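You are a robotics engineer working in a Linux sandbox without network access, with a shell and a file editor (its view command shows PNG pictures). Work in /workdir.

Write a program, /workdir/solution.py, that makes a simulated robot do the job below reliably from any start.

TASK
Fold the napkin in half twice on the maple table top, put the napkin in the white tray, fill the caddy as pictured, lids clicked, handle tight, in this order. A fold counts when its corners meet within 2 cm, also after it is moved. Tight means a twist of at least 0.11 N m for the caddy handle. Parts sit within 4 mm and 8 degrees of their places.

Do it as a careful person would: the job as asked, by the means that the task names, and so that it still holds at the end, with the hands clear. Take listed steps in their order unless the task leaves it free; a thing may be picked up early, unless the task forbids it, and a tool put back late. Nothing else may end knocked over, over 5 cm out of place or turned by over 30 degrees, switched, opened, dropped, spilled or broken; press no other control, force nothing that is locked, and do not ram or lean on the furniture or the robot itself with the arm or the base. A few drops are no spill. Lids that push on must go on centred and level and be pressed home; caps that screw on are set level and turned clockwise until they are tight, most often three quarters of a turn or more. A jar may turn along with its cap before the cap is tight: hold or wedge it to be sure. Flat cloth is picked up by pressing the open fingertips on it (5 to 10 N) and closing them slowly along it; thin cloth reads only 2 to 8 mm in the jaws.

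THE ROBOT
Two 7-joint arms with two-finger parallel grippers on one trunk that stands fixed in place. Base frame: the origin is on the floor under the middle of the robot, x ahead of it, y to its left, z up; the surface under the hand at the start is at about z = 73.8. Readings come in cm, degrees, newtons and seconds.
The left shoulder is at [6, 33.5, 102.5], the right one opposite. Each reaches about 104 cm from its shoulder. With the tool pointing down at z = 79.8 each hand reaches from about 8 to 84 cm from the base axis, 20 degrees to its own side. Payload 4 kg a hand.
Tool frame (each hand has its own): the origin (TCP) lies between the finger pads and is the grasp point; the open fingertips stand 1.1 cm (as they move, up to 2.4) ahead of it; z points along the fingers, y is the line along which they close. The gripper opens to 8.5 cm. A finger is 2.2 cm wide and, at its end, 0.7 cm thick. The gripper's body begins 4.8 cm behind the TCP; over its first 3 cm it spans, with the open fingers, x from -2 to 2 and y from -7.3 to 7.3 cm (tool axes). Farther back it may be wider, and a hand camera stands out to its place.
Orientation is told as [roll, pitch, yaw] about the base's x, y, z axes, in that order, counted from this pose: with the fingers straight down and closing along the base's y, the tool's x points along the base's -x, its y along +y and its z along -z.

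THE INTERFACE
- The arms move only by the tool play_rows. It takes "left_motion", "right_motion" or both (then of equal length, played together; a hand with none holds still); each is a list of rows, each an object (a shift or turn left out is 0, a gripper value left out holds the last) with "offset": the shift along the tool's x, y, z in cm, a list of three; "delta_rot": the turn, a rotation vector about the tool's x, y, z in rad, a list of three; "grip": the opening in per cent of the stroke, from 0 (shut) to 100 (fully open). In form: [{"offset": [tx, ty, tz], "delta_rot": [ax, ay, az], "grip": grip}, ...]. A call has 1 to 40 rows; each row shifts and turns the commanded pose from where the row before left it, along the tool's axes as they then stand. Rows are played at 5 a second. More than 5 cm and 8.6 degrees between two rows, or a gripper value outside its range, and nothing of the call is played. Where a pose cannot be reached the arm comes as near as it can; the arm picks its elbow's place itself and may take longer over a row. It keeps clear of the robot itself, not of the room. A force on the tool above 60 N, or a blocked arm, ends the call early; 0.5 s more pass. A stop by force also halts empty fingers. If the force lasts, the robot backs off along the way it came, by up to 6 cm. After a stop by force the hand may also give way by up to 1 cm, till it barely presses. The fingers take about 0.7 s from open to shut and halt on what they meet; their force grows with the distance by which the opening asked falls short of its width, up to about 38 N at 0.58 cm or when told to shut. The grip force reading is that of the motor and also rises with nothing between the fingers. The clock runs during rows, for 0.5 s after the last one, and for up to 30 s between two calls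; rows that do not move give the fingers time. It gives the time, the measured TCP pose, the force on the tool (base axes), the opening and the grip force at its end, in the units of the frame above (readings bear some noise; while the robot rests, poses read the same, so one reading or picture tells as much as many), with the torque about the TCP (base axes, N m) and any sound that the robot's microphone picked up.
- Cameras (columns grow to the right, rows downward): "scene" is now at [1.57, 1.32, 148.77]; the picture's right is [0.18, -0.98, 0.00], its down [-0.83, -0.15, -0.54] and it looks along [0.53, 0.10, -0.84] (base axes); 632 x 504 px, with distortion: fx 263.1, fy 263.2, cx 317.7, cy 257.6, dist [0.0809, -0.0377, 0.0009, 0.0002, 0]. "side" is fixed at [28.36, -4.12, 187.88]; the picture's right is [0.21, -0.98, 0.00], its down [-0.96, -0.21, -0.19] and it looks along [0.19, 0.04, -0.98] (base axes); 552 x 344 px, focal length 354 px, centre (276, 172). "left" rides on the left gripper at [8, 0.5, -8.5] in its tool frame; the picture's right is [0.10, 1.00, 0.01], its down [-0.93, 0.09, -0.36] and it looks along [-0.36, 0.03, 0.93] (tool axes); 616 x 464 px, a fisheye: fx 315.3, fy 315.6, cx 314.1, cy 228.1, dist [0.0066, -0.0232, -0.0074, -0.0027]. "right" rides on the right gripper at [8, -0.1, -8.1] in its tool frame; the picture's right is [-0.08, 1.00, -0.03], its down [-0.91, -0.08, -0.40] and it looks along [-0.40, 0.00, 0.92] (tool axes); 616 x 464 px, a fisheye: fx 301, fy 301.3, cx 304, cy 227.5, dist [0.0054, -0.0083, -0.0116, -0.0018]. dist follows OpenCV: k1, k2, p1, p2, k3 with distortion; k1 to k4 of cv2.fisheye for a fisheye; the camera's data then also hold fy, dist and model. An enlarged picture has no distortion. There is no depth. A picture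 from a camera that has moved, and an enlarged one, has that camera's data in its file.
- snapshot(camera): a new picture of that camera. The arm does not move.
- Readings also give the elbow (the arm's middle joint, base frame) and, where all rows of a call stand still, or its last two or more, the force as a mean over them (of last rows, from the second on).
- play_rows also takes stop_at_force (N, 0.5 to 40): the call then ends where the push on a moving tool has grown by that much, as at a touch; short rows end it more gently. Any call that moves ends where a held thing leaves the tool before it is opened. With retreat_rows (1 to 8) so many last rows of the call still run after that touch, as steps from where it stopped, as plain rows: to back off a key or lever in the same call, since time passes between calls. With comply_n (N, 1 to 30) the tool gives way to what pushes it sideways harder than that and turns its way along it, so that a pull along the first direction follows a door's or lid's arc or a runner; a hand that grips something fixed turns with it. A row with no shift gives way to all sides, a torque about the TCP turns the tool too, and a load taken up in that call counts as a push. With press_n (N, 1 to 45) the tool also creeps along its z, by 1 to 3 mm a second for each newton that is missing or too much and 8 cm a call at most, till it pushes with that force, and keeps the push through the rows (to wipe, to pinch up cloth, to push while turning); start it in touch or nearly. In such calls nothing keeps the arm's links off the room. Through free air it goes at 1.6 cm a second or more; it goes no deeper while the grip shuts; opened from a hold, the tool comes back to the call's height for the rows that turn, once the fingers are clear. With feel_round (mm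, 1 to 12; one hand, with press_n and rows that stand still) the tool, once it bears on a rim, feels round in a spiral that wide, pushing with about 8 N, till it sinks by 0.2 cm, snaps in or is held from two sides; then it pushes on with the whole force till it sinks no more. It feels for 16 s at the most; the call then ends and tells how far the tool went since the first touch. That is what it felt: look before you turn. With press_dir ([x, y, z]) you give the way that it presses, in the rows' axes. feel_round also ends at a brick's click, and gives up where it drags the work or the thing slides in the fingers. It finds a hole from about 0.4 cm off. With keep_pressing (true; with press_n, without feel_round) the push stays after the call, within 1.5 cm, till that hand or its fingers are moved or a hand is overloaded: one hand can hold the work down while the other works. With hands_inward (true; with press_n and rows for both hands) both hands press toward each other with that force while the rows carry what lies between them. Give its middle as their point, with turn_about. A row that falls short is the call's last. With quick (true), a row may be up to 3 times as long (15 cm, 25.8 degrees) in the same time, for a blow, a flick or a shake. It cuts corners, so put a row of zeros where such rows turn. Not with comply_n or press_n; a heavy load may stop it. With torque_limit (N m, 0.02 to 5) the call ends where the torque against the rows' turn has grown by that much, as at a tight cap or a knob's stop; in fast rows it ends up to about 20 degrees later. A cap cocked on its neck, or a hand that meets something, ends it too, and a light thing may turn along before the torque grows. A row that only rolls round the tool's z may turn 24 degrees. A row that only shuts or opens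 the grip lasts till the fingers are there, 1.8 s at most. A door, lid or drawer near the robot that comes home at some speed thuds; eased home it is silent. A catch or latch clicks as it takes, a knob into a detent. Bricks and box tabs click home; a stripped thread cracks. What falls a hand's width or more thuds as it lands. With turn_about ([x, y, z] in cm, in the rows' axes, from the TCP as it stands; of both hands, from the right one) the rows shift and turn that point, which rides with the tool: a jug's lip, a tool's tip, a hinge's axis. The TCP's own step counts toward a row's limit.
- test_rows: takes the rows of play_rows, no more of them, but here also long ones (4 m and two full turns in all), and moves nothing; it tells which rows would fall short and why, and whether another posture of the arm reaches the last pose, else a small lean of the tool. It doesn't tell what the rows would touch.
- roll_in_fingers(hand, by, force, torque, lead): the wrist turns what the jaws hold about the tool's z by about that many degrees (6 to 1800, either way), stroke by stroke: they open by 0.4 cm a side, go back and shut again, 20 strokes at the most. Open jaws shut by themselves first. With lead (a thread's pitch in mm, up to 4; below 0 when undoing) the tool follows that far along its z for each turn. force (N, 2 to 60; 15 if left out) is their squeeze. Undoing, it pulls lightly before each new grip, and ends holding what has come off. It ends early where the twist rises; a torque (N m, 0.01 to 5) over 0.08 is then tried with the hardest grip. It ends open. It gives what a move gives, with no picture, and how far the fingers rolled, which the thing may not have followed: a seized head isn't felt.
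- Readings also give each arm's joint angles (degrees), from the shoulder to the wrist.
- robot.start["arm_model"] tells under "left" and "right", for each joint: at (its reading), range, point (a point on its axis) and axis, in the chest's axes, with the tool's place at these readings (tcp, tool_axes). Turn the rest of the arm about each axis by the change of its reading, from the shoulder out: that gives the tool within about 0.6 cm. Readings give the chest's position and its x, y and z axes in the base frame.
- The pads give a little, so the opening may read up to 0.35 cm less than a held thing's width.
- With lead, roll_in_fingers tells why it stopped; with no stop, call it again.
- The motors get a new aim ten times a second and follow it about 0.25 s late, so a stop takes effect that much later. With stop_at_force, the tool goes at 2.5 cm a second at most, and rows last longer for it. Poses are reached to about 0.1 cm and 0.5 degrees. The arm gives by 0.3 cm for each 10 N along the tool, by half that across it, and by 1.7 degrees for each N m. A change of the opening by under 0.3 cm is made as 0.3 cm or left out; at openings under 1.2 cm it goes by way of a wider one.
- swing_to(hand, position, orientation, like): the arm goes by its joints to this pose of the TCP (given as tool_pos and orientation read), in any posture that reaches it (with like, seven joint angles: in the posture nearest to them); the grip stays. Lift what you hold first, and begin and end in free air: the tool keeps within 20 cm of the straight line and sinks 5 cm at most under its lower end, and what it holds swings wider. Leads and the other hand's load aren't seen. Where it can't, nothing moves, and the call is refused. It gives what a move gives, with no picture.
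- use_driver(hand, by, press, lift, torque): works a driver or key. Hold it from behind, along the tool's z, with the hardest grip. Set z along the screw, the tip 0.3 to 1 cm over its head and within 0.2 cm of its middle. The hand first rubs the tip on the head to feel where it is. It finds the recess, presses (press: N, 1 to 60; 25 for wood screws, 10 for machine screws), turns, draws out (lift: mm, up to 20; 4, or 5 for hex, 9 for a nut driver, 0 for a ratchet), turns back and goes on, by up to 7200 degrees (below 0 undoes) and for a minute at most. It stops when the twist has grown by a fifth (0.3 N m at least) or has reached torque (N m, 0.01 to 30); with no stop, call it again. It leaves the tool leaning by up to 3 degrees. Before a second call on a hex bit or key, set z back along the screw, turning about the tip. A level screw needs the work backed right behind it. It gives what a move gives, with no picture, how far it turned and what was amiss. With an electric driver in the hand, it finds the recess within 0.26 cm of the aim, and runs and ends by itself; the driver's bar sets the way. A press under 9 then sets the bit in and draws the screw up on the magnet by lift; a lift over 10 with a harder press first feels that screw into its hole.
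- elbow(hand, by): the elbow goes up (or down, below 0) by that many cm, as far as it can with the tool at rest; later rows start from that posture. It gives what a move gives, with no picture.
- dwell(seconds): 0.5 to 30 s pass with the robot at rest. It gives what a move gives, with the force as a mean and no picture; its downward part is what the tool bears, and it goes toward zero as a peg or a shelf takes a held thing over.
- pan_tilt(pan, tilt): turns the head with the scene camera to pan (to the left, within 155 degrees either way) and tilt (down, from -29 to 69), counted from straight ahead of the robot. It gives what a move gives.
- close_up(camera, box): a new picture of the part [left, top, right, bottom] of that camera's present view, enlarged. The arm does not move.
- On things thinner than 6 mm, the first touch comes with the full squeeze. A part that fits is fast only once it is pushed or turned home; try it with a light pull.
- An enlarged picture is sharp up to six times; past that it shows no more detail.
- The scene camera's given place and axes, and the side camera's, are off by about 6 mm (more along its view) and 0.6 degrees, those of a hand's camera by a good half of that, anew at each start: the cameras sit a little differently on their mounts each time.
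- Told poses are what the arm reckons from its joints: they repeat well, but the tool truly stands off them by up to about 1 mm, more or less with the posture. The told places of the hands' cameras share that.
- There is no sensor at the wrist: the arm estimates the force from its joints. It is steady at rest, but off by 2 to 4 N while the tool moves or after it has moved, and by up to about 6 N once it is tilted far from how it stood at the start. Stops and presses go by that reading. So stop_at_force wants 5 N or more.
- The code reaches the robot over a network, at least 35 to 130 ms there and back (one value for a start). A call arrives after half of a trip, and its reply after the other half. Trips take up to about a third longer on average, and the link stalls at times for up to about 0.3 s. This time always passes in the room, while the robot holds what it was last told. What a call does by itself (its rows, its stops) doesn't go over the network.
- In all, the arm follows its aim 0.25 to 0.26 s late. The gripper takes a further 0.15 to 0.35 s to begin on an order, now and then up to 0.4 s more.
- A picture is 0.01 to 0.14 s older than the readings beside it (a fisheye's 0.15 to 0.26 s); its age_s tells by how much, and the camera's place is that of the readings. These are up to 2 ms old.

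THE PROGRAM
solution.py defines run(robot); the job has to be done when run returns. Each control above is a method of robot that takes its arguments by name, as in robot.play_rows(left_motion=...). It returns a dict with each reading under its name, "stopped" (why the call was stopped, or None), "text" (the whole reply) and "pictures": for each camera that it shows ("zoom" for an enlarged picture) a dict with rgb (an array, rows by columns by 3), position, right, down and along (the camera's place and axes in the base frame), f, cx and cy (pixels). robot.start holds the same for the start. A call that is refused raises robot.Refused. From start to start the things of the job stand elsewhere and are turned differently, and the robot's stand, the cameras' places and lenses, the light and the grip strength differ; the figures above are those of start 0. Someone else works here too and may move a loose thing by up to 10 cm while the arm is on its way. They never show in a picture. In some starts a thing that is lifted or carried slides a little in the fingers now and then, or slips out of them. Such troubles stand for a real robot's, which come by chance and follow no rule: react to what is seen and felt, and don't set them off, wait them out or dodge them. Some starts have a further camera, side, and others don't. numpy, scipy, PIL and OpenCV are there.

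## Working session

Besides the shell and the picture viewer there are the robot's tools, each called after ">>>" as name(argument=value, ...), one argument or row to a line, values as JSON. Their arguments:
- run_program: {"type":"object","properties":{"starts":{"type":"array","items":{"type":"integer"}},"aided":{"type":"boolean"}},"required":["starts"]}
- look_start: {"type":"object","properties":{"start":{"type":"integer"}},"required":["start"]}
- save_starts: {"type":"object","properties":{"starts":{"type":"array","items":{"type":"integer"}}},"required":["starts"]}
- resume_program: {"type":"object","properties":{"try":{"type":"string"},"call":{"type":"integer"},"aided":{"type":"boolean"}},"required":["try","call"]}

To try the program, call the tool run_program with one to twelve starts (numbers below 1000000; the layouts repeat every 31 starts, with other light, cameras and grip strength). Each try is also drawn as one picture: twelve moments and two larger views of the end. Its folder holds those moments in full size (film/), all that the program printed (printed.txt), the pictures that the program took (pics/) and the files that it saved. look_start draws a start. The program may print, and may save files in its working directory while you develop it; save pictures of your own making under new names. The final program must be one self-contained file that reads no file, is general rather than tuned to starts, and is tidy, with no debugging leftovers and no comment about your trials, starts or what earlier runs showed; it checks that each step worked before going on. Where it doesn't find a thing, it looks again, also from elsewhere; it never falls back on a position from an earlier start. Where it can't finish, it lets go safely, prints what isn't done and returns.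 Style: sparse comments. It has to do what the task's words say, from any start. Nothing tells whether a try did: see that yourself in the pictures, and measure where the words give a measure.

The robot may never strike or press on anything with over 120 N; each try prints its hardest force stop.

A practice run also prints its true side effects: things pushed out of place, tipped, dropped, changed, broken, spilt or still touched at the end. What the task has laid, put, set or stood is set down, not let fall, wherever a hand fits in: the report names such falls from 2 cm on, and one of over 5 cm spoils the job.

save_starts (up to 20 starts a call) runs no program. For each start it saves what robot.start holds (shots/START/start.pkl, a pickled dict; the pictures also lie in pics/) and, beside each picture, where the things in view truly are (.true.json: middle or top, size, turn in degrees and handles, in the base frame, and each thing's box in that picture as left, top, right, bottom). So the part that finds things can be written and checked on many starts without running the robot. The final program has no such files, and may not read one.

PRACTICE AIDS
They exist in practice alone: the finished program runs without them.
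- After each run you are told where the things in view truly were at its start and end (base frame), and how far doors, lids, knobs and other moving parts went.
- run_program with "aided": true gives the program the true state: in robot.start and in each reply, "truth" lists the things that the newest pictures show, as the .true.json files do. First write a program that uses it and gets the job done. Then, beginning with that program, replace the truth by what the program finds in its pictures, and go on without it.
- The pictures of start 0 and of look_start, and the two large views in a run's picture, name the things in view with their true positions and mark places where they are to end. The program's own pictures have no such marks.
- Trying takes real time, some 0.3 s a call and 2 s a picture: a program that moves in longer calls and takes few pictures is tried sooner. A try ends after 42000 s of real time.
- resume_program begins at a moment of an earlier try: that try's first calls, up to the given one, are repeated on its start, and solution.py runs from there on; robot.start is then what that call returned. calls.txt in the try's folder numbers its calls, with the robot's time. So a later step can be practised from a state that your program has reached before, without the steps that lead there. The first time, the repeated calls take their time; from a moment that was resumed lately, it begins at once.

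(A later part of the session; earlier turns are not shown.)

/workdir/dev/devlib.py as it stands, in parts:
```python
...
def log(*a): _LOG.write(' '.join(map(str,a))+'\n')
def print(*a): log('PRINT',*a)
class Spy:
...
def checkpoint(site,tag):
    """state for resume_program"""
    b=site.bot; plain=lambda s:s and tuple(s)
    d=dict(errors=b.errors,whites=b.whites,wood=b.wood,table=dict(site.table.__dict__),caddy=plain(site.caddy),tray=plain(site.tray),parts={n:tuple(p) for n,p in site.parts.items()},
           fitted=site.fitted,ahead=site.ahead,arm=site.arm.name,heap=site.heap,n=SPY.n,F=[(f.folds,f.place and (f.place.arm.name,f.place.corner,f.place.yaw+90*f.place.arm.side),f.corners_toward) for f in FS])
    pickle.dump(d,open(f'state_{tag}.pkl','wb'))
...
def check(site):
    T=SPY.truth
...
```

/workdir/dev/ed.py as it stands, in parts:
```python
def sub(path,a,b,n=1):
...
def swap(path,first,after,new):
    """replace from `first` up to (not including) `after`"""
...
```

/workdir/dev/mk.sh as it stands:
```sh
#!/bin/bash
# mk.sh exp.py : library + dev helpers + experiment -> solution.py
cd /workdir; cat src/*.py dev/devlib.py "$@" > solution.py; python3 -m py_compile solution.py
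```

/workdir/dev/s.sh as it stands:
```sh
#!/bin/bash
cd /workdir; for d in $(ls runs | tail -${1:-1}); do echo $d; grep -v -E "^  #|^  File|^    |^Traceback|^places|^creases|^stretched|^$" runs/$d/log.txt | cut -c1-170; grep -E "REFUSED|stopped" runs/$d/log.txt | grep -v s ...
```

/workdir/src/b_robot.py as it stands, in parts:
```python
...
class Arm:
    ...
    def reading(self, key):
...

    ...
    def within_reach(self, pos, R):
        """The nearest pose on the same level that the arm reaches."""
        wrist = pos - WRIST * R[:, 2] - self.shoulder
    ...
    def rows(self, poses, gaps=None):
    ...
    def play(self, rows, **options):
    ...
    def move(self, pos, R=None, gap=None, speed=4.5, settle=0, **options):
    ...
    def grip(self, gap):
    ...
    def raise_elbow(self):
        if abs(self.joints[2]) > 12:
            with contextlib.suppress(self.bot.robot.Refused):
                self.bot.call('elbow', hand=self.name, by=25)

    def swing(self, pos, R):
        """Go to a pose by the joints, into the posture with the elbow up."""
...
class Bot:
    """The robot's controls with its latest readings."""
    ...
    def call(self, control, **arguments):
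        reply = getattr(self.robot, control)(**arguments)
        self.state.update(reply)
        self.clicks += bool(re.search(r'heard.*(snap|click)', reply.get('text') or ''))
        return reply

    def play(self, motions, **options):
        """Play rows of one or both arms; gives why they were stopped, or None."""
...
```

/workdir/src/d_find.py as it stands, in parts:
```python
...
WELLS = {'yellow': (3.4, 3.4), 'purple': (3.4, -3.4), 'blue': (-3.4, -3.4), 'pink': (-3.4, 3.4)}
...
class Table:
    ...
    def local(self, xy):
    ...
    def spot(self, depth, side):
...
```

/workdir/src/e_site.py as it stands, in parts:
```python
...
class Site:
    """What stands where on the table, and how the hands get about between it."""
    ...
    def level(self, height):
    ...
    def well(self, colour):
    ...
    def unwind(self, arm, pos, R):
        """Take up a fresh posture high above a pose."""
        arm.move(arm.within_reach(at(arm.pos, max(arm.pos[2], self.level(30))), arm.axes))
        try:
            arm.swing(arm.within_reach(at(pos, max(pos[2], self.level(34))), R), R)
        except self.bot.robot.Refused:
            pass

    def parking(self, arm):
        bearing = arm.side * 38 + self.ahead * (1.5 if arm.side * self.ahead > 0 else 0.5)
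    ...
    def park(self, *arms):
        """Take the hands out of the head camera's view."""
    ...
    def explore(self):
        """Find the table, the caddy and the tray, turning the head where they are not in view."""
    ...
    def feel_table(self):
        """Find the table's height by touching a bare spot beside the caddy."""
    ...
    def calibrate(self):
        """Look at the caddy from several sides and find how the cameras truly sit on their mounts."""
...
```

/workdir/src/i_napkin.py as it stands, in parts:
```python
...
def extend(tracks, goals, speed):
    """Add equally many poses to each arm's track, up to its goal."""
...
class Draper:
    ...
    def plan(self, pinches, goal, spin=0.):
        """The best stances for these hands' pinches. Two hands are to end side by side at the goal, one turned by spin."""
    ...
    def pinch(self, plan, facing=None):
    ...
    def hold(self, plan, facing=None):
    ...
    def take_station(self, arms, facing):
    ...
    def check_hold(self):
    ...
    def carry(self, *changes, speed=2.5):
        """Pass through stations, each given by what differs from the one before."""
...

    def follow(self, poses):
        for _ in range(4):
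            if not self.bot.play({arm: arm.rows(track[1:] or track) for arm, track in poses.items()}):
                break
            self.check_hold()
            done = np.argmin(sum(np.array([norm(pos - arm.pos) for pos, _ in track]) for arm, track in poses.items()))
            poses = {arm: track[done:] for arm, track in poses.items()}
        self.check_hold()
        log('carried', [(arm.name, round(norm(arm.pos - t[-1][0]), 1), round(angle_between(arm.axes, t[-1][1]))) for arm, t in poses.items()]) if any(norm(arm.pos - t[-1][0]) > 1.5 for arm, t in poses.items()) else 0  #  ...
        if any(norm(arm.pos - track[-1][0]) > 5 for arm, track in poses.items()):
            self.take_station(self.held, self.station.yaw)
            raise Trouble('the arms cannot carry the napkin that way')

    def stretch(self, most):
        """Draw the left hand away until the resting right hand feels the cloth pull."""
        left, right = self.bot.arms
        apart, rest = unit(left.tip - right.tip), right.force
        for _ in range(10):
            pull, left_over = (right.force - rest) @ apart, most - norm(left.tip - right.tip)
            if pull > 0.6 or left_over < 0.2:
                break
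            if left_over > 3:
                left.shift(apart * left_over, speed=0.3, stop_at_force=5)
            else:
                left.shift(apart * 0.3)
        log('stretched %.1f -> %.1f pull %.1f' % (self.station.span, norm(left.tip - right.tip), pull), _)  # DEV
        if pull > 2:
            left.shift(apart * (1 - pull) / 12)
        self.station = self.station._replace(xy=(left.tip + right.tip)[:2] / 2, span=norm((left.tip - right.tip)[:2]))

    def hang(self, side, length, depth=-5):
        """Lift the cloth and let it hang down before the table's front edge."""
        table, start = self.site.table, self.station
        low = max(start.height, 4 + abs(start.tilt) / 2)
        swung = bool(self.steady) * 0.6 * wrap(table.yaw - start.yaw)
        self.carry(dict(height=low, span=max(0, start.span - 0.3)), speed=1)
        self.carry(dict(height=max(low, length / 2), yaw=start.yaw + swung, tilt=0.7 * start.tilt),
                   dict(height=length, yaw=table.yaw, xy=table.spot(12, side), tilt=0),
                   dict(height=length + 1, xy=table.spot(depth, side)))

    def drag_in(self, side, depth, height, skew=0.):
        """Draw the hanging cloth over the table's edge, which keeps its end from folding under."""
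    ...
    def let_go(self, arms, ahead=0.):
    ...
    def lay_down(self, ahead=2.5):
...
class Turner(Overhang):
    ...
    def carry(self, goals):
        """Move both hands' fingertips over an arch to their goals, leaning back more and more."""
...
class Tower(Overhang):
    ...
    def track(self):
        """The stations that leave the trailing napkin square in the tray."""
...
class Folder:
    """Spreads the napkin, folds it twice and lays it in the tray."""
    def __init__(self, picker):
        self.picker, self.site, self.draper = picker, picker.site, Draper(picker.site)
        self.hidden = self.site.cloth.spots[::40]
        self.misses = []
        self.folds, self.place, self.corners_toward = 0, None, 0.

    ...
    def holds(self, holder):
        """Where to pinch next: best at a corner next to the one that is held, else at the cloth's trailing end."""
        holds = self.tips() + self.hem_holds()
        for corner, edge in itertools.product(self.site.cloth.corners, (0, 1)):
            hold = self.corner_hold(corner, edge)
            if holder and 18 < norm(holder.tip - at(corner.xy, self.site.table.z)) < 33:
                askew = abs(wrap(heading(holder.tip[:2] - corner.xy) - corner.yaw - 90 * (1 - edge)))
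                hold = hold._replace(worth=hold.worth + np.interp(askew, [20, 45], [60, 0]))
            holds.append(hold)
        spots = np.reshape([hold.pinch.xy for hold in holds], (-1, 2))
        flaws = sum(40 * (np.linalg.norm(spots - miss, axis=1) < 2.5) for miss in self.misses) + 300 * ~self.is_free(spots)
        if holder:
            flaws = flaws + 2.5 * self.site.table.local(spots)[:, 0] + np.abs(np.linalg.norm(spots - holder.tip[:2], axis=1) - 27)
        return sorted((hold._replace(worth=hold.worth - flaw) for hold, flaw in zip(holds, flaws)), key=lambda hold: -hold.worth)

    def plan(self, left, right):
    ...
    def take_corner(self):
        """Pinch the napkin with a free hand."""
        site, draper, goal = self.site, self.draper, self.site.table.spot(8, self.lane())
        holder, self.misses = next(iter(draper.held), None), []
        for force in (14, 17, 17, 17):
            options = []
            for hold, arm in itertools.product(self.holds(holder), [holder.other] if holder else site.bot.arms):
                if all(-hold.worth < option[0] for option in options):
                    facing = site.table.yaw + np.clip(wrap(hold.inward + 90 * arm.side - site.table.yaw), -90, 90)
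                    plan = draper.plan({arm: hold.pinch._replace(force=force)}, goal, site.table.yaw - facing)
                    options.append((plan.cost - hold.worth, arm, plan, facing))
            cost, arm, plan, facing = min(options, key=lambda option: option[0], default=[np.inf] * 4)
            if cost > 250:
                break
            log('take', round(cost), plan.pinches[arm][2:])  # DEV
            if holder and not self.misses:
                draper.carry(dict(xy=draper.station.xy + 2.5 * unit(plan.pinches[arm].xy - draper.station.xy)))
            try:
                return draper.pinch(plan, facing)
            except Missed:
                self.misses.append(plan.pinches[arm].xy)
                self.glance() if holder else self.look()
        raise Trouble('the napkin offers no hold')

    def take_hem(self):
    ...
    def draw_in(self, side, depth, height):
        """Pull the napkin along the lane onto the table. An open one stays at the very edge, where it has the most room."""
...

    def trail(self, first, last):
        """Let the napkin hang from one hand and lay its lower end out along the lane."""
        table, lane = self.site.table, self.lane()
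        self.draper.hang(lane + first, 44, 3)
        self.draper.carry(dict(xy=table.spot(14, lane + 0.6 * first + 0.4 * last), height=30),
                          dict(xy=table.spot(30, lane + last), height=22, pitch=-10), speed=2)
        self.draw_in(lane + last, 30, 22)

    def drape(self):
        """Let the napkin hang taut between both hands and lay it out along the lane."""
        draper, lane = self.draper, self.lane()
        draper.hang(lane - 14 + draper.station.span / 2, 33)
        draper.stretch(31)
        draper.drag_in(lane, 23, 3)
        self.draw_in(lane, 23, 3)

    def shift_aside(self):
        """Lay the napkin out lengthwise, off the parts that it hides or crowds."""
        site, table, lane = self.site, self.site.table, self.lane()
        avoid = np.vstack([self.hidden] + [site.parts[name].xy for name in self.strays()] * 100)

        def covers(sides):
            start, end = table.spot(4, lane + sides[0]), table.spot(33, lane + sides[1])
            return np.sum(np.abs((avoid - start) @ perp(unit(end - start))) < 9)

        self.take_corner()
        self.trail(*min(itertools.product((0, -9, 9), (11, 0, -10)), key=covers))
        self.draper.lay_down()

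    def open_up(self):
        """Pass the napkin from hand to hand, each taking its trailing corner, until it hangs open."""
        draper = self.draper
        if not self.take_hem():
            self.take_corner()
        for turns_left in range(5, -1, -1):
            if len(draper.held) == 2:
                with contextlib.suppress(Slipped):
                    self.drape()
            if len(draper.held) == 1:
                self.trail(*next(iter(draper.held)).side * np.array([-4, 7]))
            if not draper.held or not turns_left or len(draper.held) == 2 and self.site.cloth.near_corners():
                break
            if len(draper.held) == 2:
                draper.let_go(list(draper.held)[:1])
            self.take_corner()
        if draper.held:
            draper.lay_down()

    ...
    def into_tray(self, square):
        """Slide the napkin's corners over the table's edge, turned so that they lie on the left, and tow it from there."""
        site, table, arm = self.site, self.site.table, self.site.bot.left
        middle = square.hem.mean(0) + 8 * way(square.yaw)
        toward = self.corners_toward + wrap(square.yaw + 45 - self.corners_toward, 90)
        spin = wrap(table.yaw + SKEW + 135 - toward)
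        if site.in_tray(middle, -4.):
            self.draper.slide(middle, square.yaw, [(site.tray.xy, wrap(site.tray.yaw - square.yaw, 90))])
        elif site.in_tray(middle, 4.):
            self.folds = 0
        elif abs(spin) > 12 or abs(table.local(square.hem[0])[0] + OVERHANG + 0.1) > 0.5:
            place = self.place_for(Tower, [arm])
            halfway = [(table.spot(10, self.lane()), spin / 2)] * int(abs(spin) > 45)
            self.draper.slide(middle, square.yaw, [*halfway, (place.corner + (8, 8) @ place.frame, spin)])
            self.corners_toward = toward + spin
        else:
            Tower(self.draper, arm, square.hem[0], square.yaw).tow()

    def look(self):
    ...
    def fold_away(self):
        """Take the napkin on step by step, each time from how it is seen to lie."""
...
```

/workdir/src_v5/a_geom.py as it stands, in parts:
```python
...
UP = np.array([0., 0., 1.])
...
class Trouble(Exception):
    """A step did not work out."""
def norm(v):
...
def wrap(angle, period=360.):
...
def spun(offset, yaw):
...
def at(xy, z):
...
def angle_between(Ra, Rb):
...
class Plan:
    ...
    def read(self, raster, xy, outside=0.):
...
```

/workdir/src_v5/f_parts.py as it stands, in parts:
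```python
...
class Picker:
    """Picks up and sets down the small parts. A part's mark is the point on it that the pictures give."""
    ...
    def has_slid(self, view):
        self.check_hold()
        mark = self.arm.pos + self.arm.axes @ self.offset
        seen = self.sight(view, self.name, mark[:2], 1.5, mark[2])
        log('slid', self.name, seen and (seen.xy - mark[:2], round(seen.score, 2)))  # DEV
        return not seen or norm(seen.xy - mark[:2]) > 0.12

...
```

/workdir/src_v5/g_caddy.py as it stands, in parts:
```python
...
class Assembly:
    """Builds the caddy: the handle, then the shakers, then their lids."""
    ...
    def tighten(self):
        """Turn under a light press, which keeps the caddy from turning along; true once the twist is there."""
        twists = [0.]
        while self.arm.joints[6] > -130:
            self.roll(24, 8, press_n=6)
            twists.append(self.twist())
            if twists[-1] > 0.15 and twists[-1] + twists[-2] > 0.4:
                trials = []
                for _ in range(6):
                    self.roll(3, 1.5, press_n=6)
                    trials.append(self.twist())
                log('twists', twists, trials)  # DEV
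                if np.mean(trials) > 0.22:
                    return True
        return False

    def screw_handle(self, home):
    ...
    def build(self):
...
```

View /workdir/pics/m.png

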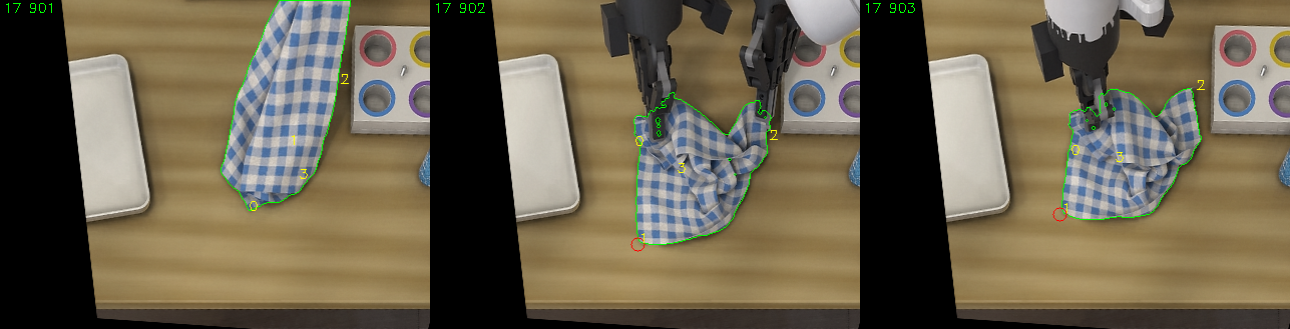

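```bash
cd /workdir && cat > /tmp/e.py <<'EOF'
exec(open('dev/ed.py').read())
sub('b','''        reply = getattr(self.robot, control)(**arguments)
''','''        try:
            reply = getattr(self.robot, control)(**arguments)
        except self.robot.Refused as refusal:
            raise Trouble(f'the robot refused a move: {refusal}') from refusal
''')
sub('b',"contextlib.suppress(self.bot.robot.Refused)","contextlib.suppress(Trouble)")
sub('e','''        try:
            arm.swing(arm.within_reach(at(pos, max(pos[2], self.level(34))), R), R)
        except self.bot.robot.Refused:
            pass
''','''        with contextlib.suppress(Trouble):
            arm.swing(arm.within_reach(at(pos, max(pos[2], self.level(34))), R), R)
''')
swap('i','    def follow(self, poses):','    def stretch(self','''    def follow(self, tracks):
        """Cloth that settles in the fingers can stop a move; it then goes on from where it is."""
        for _ in range(4):
            stopped = self.bot.play({arm: arm.rows(track[1:]) for arm, track in tracks.items()})
            self.check_hold()
            if not stopped or 'blocked' in stopped:
                break
            done = np.argmin(sum(np.array([norm(pos - arm.pos) for pos, _ in track]) for arm, track in tracks.items()))
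            rest, tracks = tracks, {arm: [(arm.pos, arm.axes)] for arm in tracks}
            extend(tracks, {arm: track[done] for arm, track in rest.items()}, 2)
            tracks = {arm: track + rest[arm][done + 1:] for arm, track in tracks.items()}
        log('carried', [(arm.name, round(norm(arm.pos - t[-1][0]), 1), round(angle_between(arm.axes, t[-1][1]))) for arm, t in tracks.items()]) if any(norm(arm.pos - t[-1][0]) > 1.5 for arm, t in tracks.items()) else 0  # DEV
        if any(norm(arm.pos - track[-1][0]) > 5 for arm, track in tracks.items()):
            self.take_station(self.held, self.station.yaw)
            raise Trouble('the arms cannot carry the napkin that way')

''')
sub('i','''        self.carry(dict(height=max(low, length / 2), yaw=start.yaw + swung, tilt=0.7 * start.tilt),
                   dict(height=length, yaw=table.yaw, xy=table.spot(12, side), tilt=0),''','''        span = max(self.station.span, min(24, np.hypot(start.span, start.tilt) - 1))
        self.carry(dict(height=max(low, length / 2), yaw=start.yaw + swung, tilt=0.7 * start.tilt),
                   dict(height=length, yaw=table.yaw, xy=table.spot(12, side), tilt=0, span=span),''')
sub('i','''            flaws = flaws + 2.5 * self.site.table.local(spots)[:, 0] + np.abs(np.linalg.norm(spots - holder.tip[:2], axis=1) - 27)''',
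'''            apart = np.linalg.norm(spots - holder.tip[:2], axis=1)
            too_near = (apart < 17) | ((holder.tip[:2] - spots) @ self.site.table.inward < 4)
            flaws = flaws + 2.5 * self.site.table.local(spots)[:, 0] + np.abs(apart - 27) + 400 * too_near''')
sub('i','''        """Pinch the napkin with a free hand."""''','''        """Pinch the napkin with a free hand; false if it offers no hold."""''')
sub('i','''                return draper.pinch(plan, facing)
            except Missed:''','''                draper.pinch(plan, facing)
                self.at_corner[arm] = plan.pinches[arm].anchored
                return True
            except Missed:''')
sub('i',"        raise Trouble('the napkin offers no hold')\n","        return False\n")
sub('i',"        self.misses = []\n        self.folds","        self.misses, self.at_corner = [], dict.fromkeys(self.site.bot.arms, False)\n        self.folds")
swap('i','    def trail(self','    def shift_aside','''    def trail(self, first, last):
        """Let the napkin hang from one hand and draw its lower end over the table's edge along the lane."""
        table, lane = self.site.table, self.lane()
        self.draper.hang(lane + first, 42, -4)
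        self.draper.carry(dict(height=33), dict(xy=table.spot(12, lane + (first + last) / 2), height=28),
                          dict(xy=table.spot(30, lane + last), height=22, pitch=-10))
        self.draw_in(lane + last, 30, 22)

    def drape(self):
        """Let the napkin hang taut between both hands and lay it out along the lane, unless it is bunched up."""
        draper, lane = self.draper, self.lane()
        draper.hang(lane - 14 + max(20, draper.station.span) / 2, 33, 8)
        draper.stretch(31)
        if draper.station.span < 21:
            draper.let_go([min(draper.held, key=self.at_corner.get)])
        else:
            draper.carry(dict(xy=self.site.table.spot(-5, lane)))
            draper.drag_in(lane, 25, 3)
            self.draw_in(lane, 25, 3)

''')
sub('i','''        self.take_corner()
        self.trail(*min(itertools.product((0, -9, 9), (11, 0, -10)), key=covers))
        self.draper.lay_down()''','''        if self.take_corner():
            self.trail(*min(itertools.product((0, -9, 9), (11, 0, -10)), key=covers))
            self.draper.lay_down()''')
sub('i','''                draper.let_go(list(draper.held)[:1])
            self.take_corner()''','''                draper.let_go(list(draper.held)[:1])
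            if not self.take_corner():
                break''')
sub('i',"(8, 8) @ place.frame","(8, 8.4) @ place.frame")
EOF
python3 /tmp/e.py && cat src/g_caddy.py
```

```text
WELL_FLOOR, STUD_REST, LID_SEAT = 0.8, 3., 6.2
THREAD_PITCH, FREE_TURNS = 0.1, 5.2


class Assembly:
    """Builds the caddy: the handle, then the shakers, then their lids."""

    def __init__(self, picker):
        self.picker, self.site, self.bot, self.arm = picker, picker.site, picker.bot, picker.arm

    def relocate_caddy(self, view):
        site = self.site
        top = site.level(CADDY_HEIGHT)
        caddy = (find_caddy(view, site.caddy.xy, 12, top, within(site.caddy.xy, 2))
                 or find_caddy(view, site.caddy.xy, 22, top, site.table.in_view))
        if not caddy:
            raise Trouble('the caddy is not in view')
        moved = norm(caddy.xy - site.caddy.xy) + abs(wrap(caddy.yaw - site.caddy.yaw)) / 12
        site.caddy = caddy
        return moved

    def bring(self, goal, skip):
        """Carry the held part over its goal in the caddy, look at both and give the pose that seats it."""
        picker = self.picker
        for _ in range(3):
            stances = picker.placings(goal(), skip=skip)
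            best = int(np.argmin([stance.cost for stance in stances]))
            aside = stances[best]._replace(pos=stances[best].pos - 3 * at(unit(stances[best].axes[:2, 0]), 0))
            view = picker.hover(aside, height=7.5)
            if picker.has_slid(view):
                raise Trouble(f'the {title(picker.name)} slid in the fingers')
            if self.relocate_caddy(view) < 1.5:
                return view, lambda mark: picker.placings(mark, [ALL_ROUND[best]], skip)[0]
        raise Trouble('the caddy keeps moving')

    def feel_in(self, stance):
        self.arm.play([{}] * 5, press_n=8, feel_round=3, press_dir=(self.arm.axes.T @ -UP).tolist())
        self.arm.move(at(self.arm.pos, stance.pos[2] - 0.4), speed=0.3, stop_at_force=6)
        return self.arm.pos[2] - stance.pos[2]

    def side_grip(self, part):
        """The grip from the knob's side with which the lying handle can be stood on its foot."""
        return self.site.stances(self.arm, at(part.xy, self.site.level(HANDLE_RADIUS + 0.3)), 1.4,
                                 *tilted([part.yaw + 180], [-50]), GRASPS['handle'].gap, [HANDLE])[0]

    def stage(self):
        """A clear place and direction for the lying handle in which the side grip is easy."""
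        site = self.site
        options = []
        for depth, side in itertools.product(range(8, 34, 4), range(22, 60, 4)):
            xy = site.table.spot(depth, side)
            room = float(site.room(at(xy, site.table.z), 0., [HANDLE]))
            for turned in (-75, -50, -25, 0, 25, 50, 75) if room > 6 else ():
                part = Sighting(xy, self.arm.bearing(xy) + turned, 1., 0j)
                far = max(0, norm(xy - self.arm.shoulder[:2]) - 58)
                options.append((self.side_grip(part).cost - 2 * min(room, 11) - min(depth, 12) + far, part))
        if not options:
            raise Trouble('there is no room to stand the handle up')
        return min(options, key=lambda option: option[0])[1]

    def foot_is_ahead(self, part):
        """Look at the end face that should be the foot: it has the screw hole."""
        site = self.site
        point = at(part.xy + 7 * way(part.yaw), site.level(8.5))
        stance = site.stance(self.arm, point, 0, *tilted([part.yaw + 180], range(-20, 21, 5)), 6.)
        view = self.picker.hover(stance, 6., 0)
        seen = self.picker.sight(view, HANDLE, part.xy, 2.5)
        if not seen:
            raise Trouble('the handle is not where it was laid')
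        return has_hole(view, at(seen.xy + HANDLE_LENGTH / 2 * way(part.yaw), site.level(HANDLE_RADIUS)))

    def stand_handle(self):
        site, picker, arm = self.site, self.picker, self.arm
        stage = self.stage()
        for _ in range(3):
            picker.move(HANDLE, stage.xy, [stage.yaw])
            if self.foot_is_ahead(stage):
                break
            site.parts[HANDLE] = stage._replace(yaw=stage.yaw + 180)
        else:
            raise Trouble('the screw hole of the handle is not to be seen')
        picker.take(HANDLE, self.side_grip)
        upward = turn(at(way(picker.grip_yaw + 90), 0), 90)
        stances = picker.placings(at(stage.xy, site.level(HANDLE_LENGTH / 2)), tip=upward)
        stance = stances[np.argmin([s.cost + 0.05 * abs(wrap(spin)) for s, spin in zip(stances, ALL_ROUND)])]
        arm.shift(4.5 * UP, speed=2)
        if arm.move(stance.pos + 2 * UP, stance.axes):
            raise Trouble('the handle slipped while it was turned up')
        picker.lower(stance, force=5)
        arm.grip(4.)
        picker.name = None
        arm.move(arm.within_reach(arm.pos - 5 * arm.axes[:, 2] + 2 * UP, arm.axes), speed=1.5)
        site.parts[UPRIGHT], site.stood_at = stage, stage.xy

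    def mount_handle(self):
        site, picker = self.site, self.picker
        if UPRIGHT not in site.parts:
            self.stand_handle()
        picker.take(UPRIGHT, lambda part: picker.grips(UPRIGHT, part, tilts=[0])[0])

        def goal():
            return at(site.caddy.xy, site.level(STUD_REST + HANDLE_LENGTH))

        stance = self.bring(goal, ['caddy'])[1](goal())
        if picker.lower(stance, 2.2) > 0.25 and self.feel_in(stance) > 0.25:
            raise Trouble('the handle did not go on the stud')
        picker.name = None
        site.fitted[HANDLE] = CADDY_HEIGHT + HANDLE_LENGTH

    def roll(self, angle, step=23., sink=0., **options):
        count = int(np.ceil(abs(angle) / step)) or 1
        row = {'delta_rot': [0, 0, np.radians(angle) / count], 'offset': [0, 0, sink / count]}
        return self.arm.play([row] * count, **options)

    def regrip_knob(self, wrist=165.):
        """Open, roll the wrist back, and shut again round the knob where the picture shows the caddy."""
        arm, site = self.arm, self.site
        arm.grip(4.4)
        self.roll(arm.joints[6] - wrist)
        self.relocate_caddy(self.bot.look(arm.name))
        arm.move(at(site.caddy.xy, site.level(11.2)), tool(yaw_and_lean(arm.axes)[0]))
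        arm.grip(0)
        if arm.gap < 2.2:
            self.picker.let_go(4.6)
            del site.fitted[HANDLE]
            raise Trouble('the handle is off the stud')

    def twist(self):
        return self.arm.reading('ft_torque')[2]

    def tighten(self):
        """Turn under a light press, which keeps the caddy from turning along; true once the twist is there."""
        twists = [0.]
        while self.arm.joints[6] > -130:
            self.roll(24, 8, press_n=6)
            twists.append(self.twist())
            if twists[-1] > 0.15 and twists[-1] + twists[-2] > 0.4:
                trials = []
                for _ in range(6):
                    self.roll(3, 1.5, press_n=6)
                    trials.append(self.twist())
                log('twists', twists, trials)  # DEV
                if np.mean(trials) > 0.22:
                    return True
        return False

    def screw_handle(self, home):
        site, arm = self.site, self.arm
        if HANDLE not in site.fitted:
            self.mount_handle()
            home[:] = [site.caddy]
            left = 360 * FREE_TURNS
            while left > 20:
                before = site.caddy.yaw
                self.regrip_knob()
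                if abs(wrap(site.caddy.yaw - before)) > 15:
                    break
                angle = min(left, arm.joints[6] + 160)
                arm.play([{'offset': [0, 0, 0.1]}])
                self.roll(angle, sink=THREAD_PITCH * angle / 360)
                left -= angle
        else:
            self.picker.hover(self.picker.grips(UPRIGHT, site.caddy, CADDY_HEIGHT, [0], [HANDLE])[0], 4.6)
        for _ in range(8):
            self.regrip_knob()
            if self.tighten():
                return self.set_caddy_back(home[0])
        self.picker.let_go(4.6)
        raise Trouble('the handle does not get tight')

    def set_caddy_back(self, home):
        """Where the caddy has turned along, lift it by its handle and set it down as it stood."""
        arm, site = self.arm, self.site
        self.regrip_knob(-60.)
        if abs(wrap(site.caddy.yaw - home.yaw)) > 10 or norm(site.caddy.xy - home.xy) > 2:
            pos, R = at(home.xy, arm.pos[2]), turn(UP, home.yaw - site.caddy.yaw) @ arm.axes
            arm.shift(0.5 * UP, speed=0.3)
            arm.move(pos + 0.5 * UP, R, speed=0.6)
            arm.move(pos - 0.3 * UP, R, speed=0.2, stop_at_force=6)
            site.caddy = home
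        self.picker.let_go(4.6)

    def seat_shaker(self, colour):
        site, picker, name = self.site, self.picker, ('shaker', colour)
        picker.take(name, picker.chooser(name, site.well(colour), WELL_FLOOR))

        def goal():
            return at(site.well(colour), site.level(WELL_FLOOR + SHAKER_HEIGHT))

        stance = self.bring(goal, [])[1](goal())
        self.arm.move(at(stance.pos, self.arm.pos[2]), stance.axes)
        if picker.lower(stance, 3.) > 0.4 and self.feel_in(stance) > 0.4:
            raise Trouble(f'the {title(name)} did not go into its well')
        picker.check_hold()
        site.fitted[name] = WELL_FLOOR + SHAKER_HEIGHT
        picker.let_go()

    def set_lid(self, colour):
        site, picker, name, shaker = self.site, self.picker, ('lid', colour), ('shaker', colour)
        picker.take(name, picker.chooser(name, site.well(colour), LID_SEAT, [shaker]))
        top = site.level(LID_SEAT + LID_HEIGHT)
        view, seat = self.bring(lambda: at(site.well(colour), top), [shaker])
        seen = picker.sight(view, shaker, site.well(colour), 0.6, site.level(site.fitted[shaker]))
        log('shaker off well', seen and seen.xy - site.well(colour))  # DEV
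        stance = seat(at(seen.xy if seen else site.well(colour), top))
        self.arm.move(at(stance.pos, self.arm.pos[2]), stance.axes)
        if picker.lower(stance, 2.2, 8) > 0.3 and self.feel_in(stance) > 0.3:
            raise Trouble(f'the {title(name)} does not sit on its shaker')
        picker.check_hold()
        site.fitted[name] = LID_SEAT + LID_HEIGHT
        picker.let_go(rise=2.6)

    def press_lid(self, colour):
        """Press on the lid with the shut fingertips, harder each time, until it clicks."""
        site, arm = self.site, self.arm
        arm.grip(0)
        R = arm.axes
        pos = at(site.well(colour), site.level(LID_SEAT + LID_HEIGHT)) - tip_reach(0) * R[:, 2]
        pos += R[:, 0] * np.clip(15 * R[2, 0], -1, 1)
        arm.move(pos + 0.4 * UP, R, speed=1.)
        heard = self.bot.clicks
        for force in (22, 34, 45):
            arm.play([{}] * 4, press_n=force, press_dir=(R.T @ -UP).tolist())
            log('press', force, arm.force, arm.gap, arm.pos - pos, self.bot.clicks)  # DEV
            if self.bot.clicks > heard:
                break
        arm.move(pos + 6 * UP, R, speed=2.)
        return self.bot.clicks > heard

    def close_shaker(self, colour):
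        heard = self.bot.clicks
        self.set_lid(colour)
        if self.bot.clicks == heard and not self.press_lid(colour):
            raise Trouble(f'the {colour} lid did not click')

    def build(self):
        self.picker.persist(self.screw_handle, [self.site.caddy], tries=7)
        for step in (self.seat_shaker, self.close_shaker):
            for colour in sorted(WELLS, key=lambda colour: -norm(self.site.well(colour) - self.arm.shoulder[:2])):
                self.picker.persist(step, colour)
```

```bash
cd /workdir && cat > src/j_main.py <<'EOF'


def give_up(site):
    """Bring down whatever the hands still hold, and let go of it."""
    for arm in site.bot.arms:
        with contextlib.suppress(Trouble):
            if arm.gap > 0.08 and arm.reading('gripper_force') > 10:
                arm.move(at(arm.pos, min(arm.pos[2], site.level(2.5))), speed=0.5, stop_at_force=6)
                arm.grip(arm.gap + 1.5)
                arm.move(arm.within_reach(arm.pos + 8 * UP, arm.axes), speed=2)


def run(robot):
    site = Site(Bot(robot))
    to_do = ['fold the napkin twice and put it in the tray', 'fill the caddy']
    try:
        site.explore()
        site.feel_table()
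        site.calibrate()
        picker = Picker(site)
        Folder(picker).fold_away()
        del to_do[0]
        Assembly(picker).build()
        print('The napkin lies folded in the tray and the caddy is filled.')
    except Exception as trouble:
        print(f'Stopped: {trouble}. Not done: {"; ".join(to_do)}.')
        give_up(site)
    with contextlib.suppress(Trouble):
        site.park()
EOF
cat >> dev/devlib.py <<'EOF'
def verdict(site):
    if not SPY.truth: return
    site.park(); site.bot.look('scene'); T=SPY.truth; c=T['sprinkle caddy']; z=T['maple table top']['top'][2]; c0=[t for t in SPY.start['truth'] if t['name']=='sprinkle caddy'][0]
    f=lambda n,xy:'%.2f/%.1f'%(norm(np.array(T[n]['centre'][:2])-xy),T[n]['centre'][2]-z) if n in T else '?'
    yaw=site.caddy.yaw+wrap(c['yaw']-site.caddy.yaw,90); w=lambda k:np.array(c['centre'][:2])+spun(WELLS[k],yaw)
    log('END caddy %.1f %d'%(norm(np.subtract(c['centre'],c0['centre'])),wrap(c['yaw']-c0['yaw'])),'H',f('caddy handle',c['centre'][:2]),'S',*[f(k+' sprinkle shaker',w(k)) for k in WELLS],'L',*[f(k+' shaker lid',w(k)) for k in WELLS])
EOF
cat > dev/t1.py <<'EOF'
@guarded
def run(bot):
    site=Site(bot)
    site.explore(); site.feel_table(); site.calibrate(); check(site); checkpoint(site,'cal')
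    try: Assembly(Picker(site)).build()
    finally: verdict(site)
EOF
python3 - <<'EOF'
exec(open('/workdir/dev/ed.py').read())
sub('f',"        log('slid', self.name, seen and (seen.xy - mark[:2], round(seen.score, 2)))  # DEV\n","        log('slid', self.name, seen and (seen.xy - mark[:2], round(seen.score, 2))) if not seen or norm(seen.xy - mark[:2]) > 0.08 else 0  # DEV\n")
sub('g',"        log('shaker off well', seen and seen.xy - site.well(colour))  # DEV\n","        log('shaker off well', seen and seen.xy - site.well(colour)) if not seen or norm(seen.xy - site.well(colour)) > 0.2 else 0  # DEV\n")
sub('g',"            log('press', force, arm.force, arm.gap, arm.pos - pos, self.bot.clicks)  # DEV\n","            log('press', force, arm.force, arm.gap, arm.pos - pos, self.bot.clicks) if force > 40 else 0  # DEV\n")
d=open('/workdir/dev/devlib.py').read().replace("def print(*a): log('PRINT',*a)","def print(*a): log('PRINT',SPY.n,*a)"); open('/workdir/dev/devlib.py','w').write(d)
s=open('/workdir/dev/s.sh').read().replace('|^places','|^calib|^strays|^places'); open('/workdir/dev/s.sh','w').write(s)
EOF
dev/mk.sh dev/t1.py
```

```text
(no output)
```

>>> run_program(
  starts=[122,98,115,123,103,108],
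  aided=true,
)

```text
start 122: the program ran to its end; ended at 497 s after 326 calls; force stops 0; side effects: none; picture: runs/081_start122/film.png
truly, at the start (base frame, cm): napkin middle [48.3, 6.0, 75.7], its own corners [[44.6, 18.7, 75.0], [42.5, 8.9, 73.7], [57.5, -2.0, 73.7], [43.6, 9.2, 77.9]], 21% lying open; maple table top top [60.6, 42.9, 73.6], turned -93.0 degrees; tray top [55.7, 34.8, 74.0], turned -122.0 degrees; sprinkle caddy middle [51.9, -22.0, 75.4], turned -96.0 degrees; pink sprinkle shaker middle [33.8, -16.0, 76.6], turned 10.0 degrees; blue sprinkle shaker middle [39.4, -23.1, 76.6], turned 50.0 degrees; yellow sprinkle shaker middle [27.3, 1.8, 76.6], turned -50.0 degrees; purple sprinkle shaker middle [41.0, -36.0, 76.6], turned -99.0 degrees; pink shaker lid middle [37.1, 4.9, 74.3], turned 48.0 degrees; blue shaker lid middle [55.6, -33.0, 74.3], turned -99.0 degrees; yellow shaker lid middle [34.6, -10.1, 74.3], turned -133.0 degrees; purple shaker lid middle [30.5, -22.2, 74.3], turned 132.0 degrees; caddy handle middle [29.9, -31.8, 75.0], turned 25.0 degrees; white tray middle [55.7, 34.8, 74.6], turned -122.0 degrees; caddy leaflet middle [75.0, -10.0, 86.9], turned -91.0 degrees
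truly, at the end (base frame, cm): napkin middle [48.3, 6.0, 75.7], its own corners [[44.6, 18.7, 75.0], [42.5, 8.9, 73.7], [57.5, -2.0, 73.7], [43.6, 9.2, 77.9]], 21% lying open; maple table top top [60.6, 42.9, 73.6], turned -93.0 degrees; tray top [55.7, 34.8, 74.0], turned -122.0 degrees; sprinkle caddy middle [52.1, -21.8, 75.4], turned -97.0 degrees; pink sprinkle shaker middle [49.3, -18.0, 77.4], turned -70.0 degrees; blue sprinkle shaker middle [48.5, -24.9, 77.4], turned 70.0 degrees; yellow sprinkle shaker middle [56.0, -18.8, 77.4], turned -80.0 degrees; purple sprinkle shaker middle [55.2, -25.6, 77.4], turned -140.0 degrees; pink shaker lid middle [49.3, -18.0, 80.4], turned -52.0 degrees; blue shaker lid middle [48.5, -24.9, 80.4], turned -129.0 degrees; yellow shaker lid middle [56.0, -18.8, 80.4], turned -142.0 degrees; purple shaker lid middle [55.2, -25.6, 80.4], turned 52.0 degrees; caddy handle middle [52.1, -21.8, 80.6], turned -36.0 degrees; white pack middle [36.7, 57.6, 74.7], turned -116.0 degrees; pink pack middle [40.0, 65.0, 74.7], turned -91.0 degrees; blue pack middle [53.1, 57.8, 74.7], turned -101.0 degrees

start 98: the program ran to its end; ended at 455 s after 272 calls; force stops 0; side effects: none; picture: runs/081_start98/film.png
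truly, at the start (base frame, cm): napkin middle [50.8, 9.5, 75.4], its own corners [[43.2, 17.7, 73.2], [47.5, 11.5, 73.3], [54.5, 6.5, 74.9], [47.1, 11.2, 73.2]], 20% lying open; maple table top top [56.5, 44.9, 73.2], turned -83.0 degrees; tray top [46.1, 32.6, 73.6], turned -79.0 degrees; sprinkle caddy middle [62.0, -17.8, 75.0], turned 108.0 degrees; pink sprinkle shaker middle [40.9, -37.2, 76.2], turned 108.0 degrees; blue sprinkle shaker middle [42.9, -29.1, 76.2], turned 47.0 degrees; yellow sprinkle shaker middle [40.1, 1.2, 76.2], turned -121.0 degrees; purple sprinkle shaker middle [50.1, -25.2, 76.2], turned 17.0 degrees; pink shaker lid middle [41.7, -5.7, 73.9], turned 75.0 degrees; blue shaker lid middle [39.0, -14.5, 73.9], turned 113.0 degrees; yellow shaker lid middle [48.1, -18.6, 73.9], turned -139.0 degrees; purple shaker lid middle [32.9, -15.1, 73.9], turned 52.0 degrees; caddy handle middle [66.2, -31.6, 74.6], turned -30.0 degrees; white tray middle [46.1, 32.6, 74.2], turned -79.0 degrees; caddy leaflet middle [82.1, -10.6, 86.4], turned -92.0 degrees
truly, at the end (base frame, cm): napkin middle [50.8, 9.5, 75.4], its own corners [[43.2, 17.7, 73.2], [47.5, 11.5, 73.3], [54.4, 6.5, 74.9], [47.0, 11.1, 73.2]], 20% lying open; maple table top top [56.5, 44.9, 73.2], turned -83.0 degrees; tray top [46.1, 32.6, 73.6], turned -79.0 degrees; sprinkle caddy middle [61.8, -17.3, 75.0], turned 104.0 degrees; pink sprinkle shaker middle [66.0, -19.7, 77.0], turned 83.0 degrees; blue sprinkle shaker middle [64.2, -13.2, 77.0], turned 86.0 degrees; yellow sprinkle shaker middle [59.4, -21.4, 77.0], turned -111.0 degrees; purple sprinkle shaker middle [57.7, -14.7, 77.0], turned -23.0 degrees; pink shaker lid middle [66.0, -19.7, 80.0], turned 5.0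 degrees; blue shaker lid middle [64.2, -13.2, 80.0], turned 131.0 degrees; yellow shaker lid middle [59.4, -21.4, 80.0], turned -99.0 degrees; purple shaker lid middle [57.7, -14.7, 80.0], turned -18.0 degrees; caddy handle middle [61.8, -17.3, 80.2], turned 82.0 degrees; pink pack middle [32.4, 63.2, 74.2], turned -81.0 degrees; white pack middle [27.0, 53.1, 74.2], turned -126.0 degrees; brown pack middle [44.8, 64.7, 74.2], turned -85.0 degrees

start 115: the program ran to its end; ended at 745 s after 470 calls; force stops 0; side effects: none; picture: runs/081_start115/film.png
truly, at the start (base frame, cm): napkin middle [53.5, 55.5, 75.7], its own corners [[40.2, 59.1, 75.0], [48.0, 52.6, 73.5], [63.6, 58.4, 73.5], [53.5, 52.3, 79.0]], 19% lying open; maple table top top [30.8, 85.3, 73.5], turned -43.0 degrees; tray top [33.9, 77.5, 73.9], turned -31.0 degrees; sprinkle caddy middle [75.0, 35.0, 75.3], turned 18.0 degrees; pink sprinkle shaker middle [61.9, 29.0, 76.5], turned 169.0 degrees; blue sprinkle shaker middle [63.4, 13.0, 76.5], turned 124.0 degrees; yellow sprinkle shaker middle [66.4, 19.2, 76.5], turned -73.0 degrees; purple sprinkle shaker middle [79.8, 21.7, 76.5], turned 9.0 degrees; pink shaker lid middle [58.0, 21.4, 74.2], turned -133.0 degrees; blue shaker lid middle [89.2, 31.9, 74.2], turned 30.0 degrees; yellow shaker lid middle [53.6, 40.4, 74.2], turned 14.0 degrees; purple shaker lid middle [44.7, 37.8, 74.2], turned -176.0 degrees; caddy handle middle [74.0, 13.7, 74.9], turned -34.0 degrees; white tray middle [33.9, 77.5, 74.5], turned -31.0 degrees; caddy leaflet middle [80.7, 64.5, 86.8], turned -50.0 degrees
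truly, at the end (base frame, cm): napkin middle [53.5, 55.5, 75.7], its own corners [[40.2, 59.1, 75.0], [48.0, 52.6, 73.5], [63.6, 58.4, 73.5], [53.5, 52.3, 79.0]], 19% lying open; maple table top top [30.8, 85.3, 73.5], turned -43.0 degrees; tray top [33.9, 77.5, 73.9], turned -31.0 degrees; sprinkle caddy middle [76.5, 34.0, 75.3], turned 7.0 degrees; pink sprinkle shaker middle [61.9, 29.0, 76.5], turned 169.0 degrees; blue sprinkle shaker middle [71.6, 12.7, 76.5], turned 125.0 degrees; yellow sprinkle shaker middle [66.4, 19.2, 76.5], turned -73.0 degrees; purple sprinkle shaker middle [79.8, 21.7, 76.5], turned 9.0 degrees; pink shaker lid middle [58.0, 21.4, 74.2], turned -133.0 degrees; blue shaker lid middle [89.2, 31.9, 74.2], turned 30.0 degrees; yellow shaker lid middle [53.6, 40.4, 74.2], turned 14.0 degrees; purple shaker lid middle [44.7, 37.8, 74.2], turned -176.0 degrees; caddy handle middle [76.5, 34.0, 81.1], turned -80.0 degrees; white pack middle [2.9, 75.9, 74.5], turned -94.0 degrees; pink pack middle [0.6, 83.8, 74.5], turned -41.0 degrees; pink pretzel box left front ear middle [-11.3, 91.6, 73.6], turned to -0.0 degrees (shut 90.0, open 0.0)
truly, parts that move: pink pretzel box left front ear turns from 90 (shut) to 0 (open) degrees: -0 at the start, -0 to -0 on the way, -0 at the end

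start 123: the program ran to its end; ended at 1522 s after 1482 calls; force stops 0; side effects: none; picture: runs/081_start123/film.png
truly, at the start (base frame, cm): napkin middle [50.8, 47.1, 76.5], its own corners [[40.6, 48.2, 74.4], [46.3, 45.5, 74.4], [64.8, 47.0, 74.4], [46.3, 44.9, 74.4]], 24% lying open; maple table top top [32.9, 80.8, 74.3], turned -47.0 degrees; tray top [34.7, 68.3, 74.7], turned -26.0 degrees; sprinkle caddy middle [72.6, 34.2, 76.1], turned -56.0 degrees; pink sprinkle shaker middle [59.9, 29.0, 77.3], turned 37.0 degrees; blue sprinkle shaker middle [61.3, 22.6, 77.3], turned -154.0 degrees; yellow sprinkle shaker middle [54.8, 12.1, 77.3], turned 54.0 degrees; purple sprinkle shaker middle [40.5, 35.0, 77.3], turned 31.0 degrees; pink shaker lid middle [66.0, 5.3, 75.0], turned -77.0 degrees; blue shaker lid middle [42.0, 27.7, 75.0], turned 92.0 degrees; yellow shaker lid middle [55.9, 20.0, 75.0], turned -132.0 degrees; purple shaker lid middle [63.5, 13.8, 75.0], turned 139.0 degrees; caddy handle middle [80.2, 24.0, 75.7], turned -154.0 degrees; white tray middle [34.7, 68.3, 75.3], turned -26.0 degrees; caddy leaflet middle [86.2, 52.7, 87.6], turned -43.0 degrees
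truly, at the end (base frame, cm): napkin middle [50.8, 47.1, 76.5], its own corners [[40.6, 48.2, 74.4], [46.3, 45.5, 74.4], [64.8, 47.0, 74.4], [46.3, 44.9, 74.4]], 24% lying open; maple table top top [32.9, 80.8, 74.3], turned -47.0 degrees; tray top [34.7, 68.3, 74.7], turned -26.0 degrees; sprinkle caddy middle [75.3, 24.9, 76.1], turned -44.0 degrees; pink sprinkle shaker middle [59.9, 29.0, 77.3], turned 37.0 degrees; blue sprinkle shaker middle [61.3, 22.6, 77.3], turned -154.0 degrees; yellow sprinkle shaker middle [54.8, 12.1, 77.3], turned 54.0 degrees; purple sprinkle shaker middle [40.5, 35.0, 77.3], turned 31.0 degrees; pink shaker lid middle [66.0, 5.3, 75.0], turned -77.0 degrees; blue shaker lid middle [42.0, 27.7, 75.0], turned 92.0 degrees; yellow shaker lid middle [55.9, 20.0, 75.0], turned -132.0 degrees; purple shaker lid middle [63.5, 13.8, 75.0], turned 139.0 degrees; caddy handle middle [75.3, 24.9, 81.9], turned -23.0 degrees; white pack middle [5.8, 74.0, 75.4], turned -62.0 degrees; pink pack middle [2.7, 81.0, 75.4], turned -45.0 degrees; pink pretzel box left front ear middle [-8.8, 89.4, 74.4], turned to -0.0 degrees (shut 90.0, open 0.0)
truly, parts that move: pink pretzel box left front ear turns from 90 (shut) to 0 (open) degrees: -0 at the start, -0 to -0 on the way, -0 at the end

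start 103: the program ran to its end; ended at 354 s after 236 calls; force stops 0; side effects: none; picture: runs/081_start103/film.png
truly, at the start (base frame, cm): napkin middle [68.8, -8.8, 75.4], its own corners [[61.9, 1.9, 75.3], [64.6, -6.7, 73.5], [78.7, -19.7, 73.5], [65.1, -6.9, 75.4]], 23% lying open; maple table top top [83.1, 25.6, 73.4], turned -96.0 degrees; tray top [60.8, 21.1, 73.8], turned -92.0 degrees; sprinkle caddy middle [69.1, -35.9, 75.2], turned -104.0 degrees; pink sprinkle shaker middle [61.4, -46.0, 76.4], turned -124.0 degrees; blue sprinkle shaker middle [56.6, -35.7, 76.4], turned 127.0 degrees; yellow sprinkle shaker middle [75.1, -51.6, 76.4], turned 141.0 degrees; purple sprinkle shaker middle [54.7, -18.9, 76.4], turned 3.0 degrees; pink shaker lid middle [59.6, -29.8, 74.1], turned -126.0 degrees; blue shaker lid middle [47.3, -36.4, 74.1], turned 156.0 degrees; yellow shaker lid middle [44.3, -48.3, 74.1], turned -97.0 degrees; purple shaker lid middle [56.0, -50.4, 74.1], turned 48.0 degrees; caddy handle middle [66.7, -53.4, 74.8], turned -138.0 degrees; white tray middle [60.8, 21.1, 74.4], turned -92.0 degrees
truly, at the end (base frame, cm): napkin middle [68.8, -8.8, 75.4], its own corners [[61.9, 1.9, 75.3], [64.6, -6.7, 73.5], [78.7, -19.7, 73.5], [65.1, -6.9, 75.4]], 23% lying open; maple table top top [83.1, 25.6, 73.4], turned -96.0 degrees; tray top [60.8, 21.1, 73.8], turned -92.0 degrees; sprinkle caddy middle [69.1, -36.0, 75.2], turned -103.0 degrees; pink sprinkle shaker middle [61.4, -46.0, 76.4], turned -124.0 degrees; blue sprinkle shaker middle [56.6, -35.7, 76.4], turned 127.0 degrees; yellow sprinkle shaker middle [70.9, -50.4, 75.2], turned 148.0 degrees; purple sprinkle shaker middle [50.1,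 -27.0, 76.4], turned 1.0 degrees; pink shaker lid middle [59.6, -29.8, 74.1], turned -126.0 degrees; blue shaker lid middle [47.3, -36.4, 74.1], turned 156.0 degrees; yellow shaker lid middle [44.3, -48.3, 74.1], turned -97.0 degrees; purple shaker lid middle [56.0, -50.4, 74.1], turned 48.0 degrees; caddy handle middle [69.1, -36.0, 80.4], turned 88.0 degrees; white pack middle [58.4, 43.0, 74.4], turned -96.0 degrees; pink pack middle [63.8, 48.8, 74.4], turned -94.0 degrees; pink pretzel box left front ear middle [62.9, 63.0, 73.5], turned to -0.0 degrees (shut 90.0, open 0.0)
truly, parts that move: pink pretzel box left front ear turns from 90 (shut) to 0 (open) degrees: -0 at the start, -0 to -0 on the way, -0 at the end

start 108: the program ran to its end; ended at 451 s after 275 calls; force stops 0; side effects: none; picture: runs/081_start108/film.png
truly, at the start (base frame, cm): napkin middle [68.8, 1.8, 75.0], its own corners [[61.7, 13.1, 74.1], [64.6, 4.6, 73.1], [72.8, -1.6, 75.1], [64.2, 6.8, 73.9]], 22% lying open; maple table top top [79.4, 41.4, 73.0], turned -87.0 degrees; tray top [74.5, 33.8, 73.4], turned -102.0 degrees; sprinkle caddy middle [74.8, -18.7, 74.8], turned -90.0 degrees; pink sprinkle shaker middle [80.6, -32.5, 76.0], turned -101.0 degrees; blue sprinkle shaker middle [58.5, -39.1, 76.0], turned -103.0 degrees; yellow sprinkle shaker middle [62.6, -22.9, 76.0], turned 73.0 degrees; purple sprinkle shaker middle [57.2, -31.8, 76.0], turned 86.0 degrees; pink shaker lid middle [52.8, -28.8, 73.7], turned -87.0 degrees; blue shaker lid middle [51.5, -6.8, 73.7], turned 156.0 degrees; yellow shaker lid middle [61.8, -16.0, 73.7], turned -13.0 degrees; purple shaker lid middle [76.2, -36.3, 73.7], turned 28.0 degrees; caddy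 handle middle [69.6, -34.9, 74.4], turned 85.0 degrees
truly, at the end (base frame, cm): napkin middle [68.8, 1.8, 75.0], its own corners [[61.7, 13.1, 74.1], [64.6, 4.6, 73.1], [72.8, -1.6, 75.1], [64.2, 6.8, 73.9]], 22% lying open; maple table top top [79.4, 41.4, 73.0], turned -87.0 degrees; tray top [74.5, 33.8, 73.4], turned -102.0 degrees; sprinkle caddy middle [75.0, -18.6, 74.8], turned -90.0 degrees; pink sprinkle shaker middle [71.6, -15.2, 76.8], turned -131.0 degrees; blue sprinkle shaker middle [71.6, -22.0, 76.8], turned -63.0 degrees; yellow sprinkle shaker middle [78.4, -15.2, 76.8], turned 93.0 degrees; purple sprinkle shaker middle [78.4, -22.1, 76.8], turned 85.0 degrees; pink shaker lid middle [71.6, -15.2, 79.8], turned -137.0 degrees; blue shaker lid middle [71.6, -22.0, 79.8], turned 156.0 degrees; yellow shaker lid middle [78.4, -15.2, 79.8], turned 7.0 degrees; purple shaker lid middle [78.4, -22.1, 79.8], turned -6.0 degrees; caddy handle middle [75.0, -18.6, 80.0], turned 93.0 degrees; pink pack middle [56.6, 61.2, 74.0], turned -85.0 degrees; white pack middle [59.1, 47.5, 74.0], turned -138.0 degrees; pink pretzel box left front ear middle [53.4, 75.1, 73.1], turned to -0.0 degrees (shut 90.0, open 0.0)
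truly, parts that move: pink pretzel box left front ear turns from 90 (shut) to 0 (open) degrees: -0 at the start, -0 to -0 on the way, -0 at the end
```

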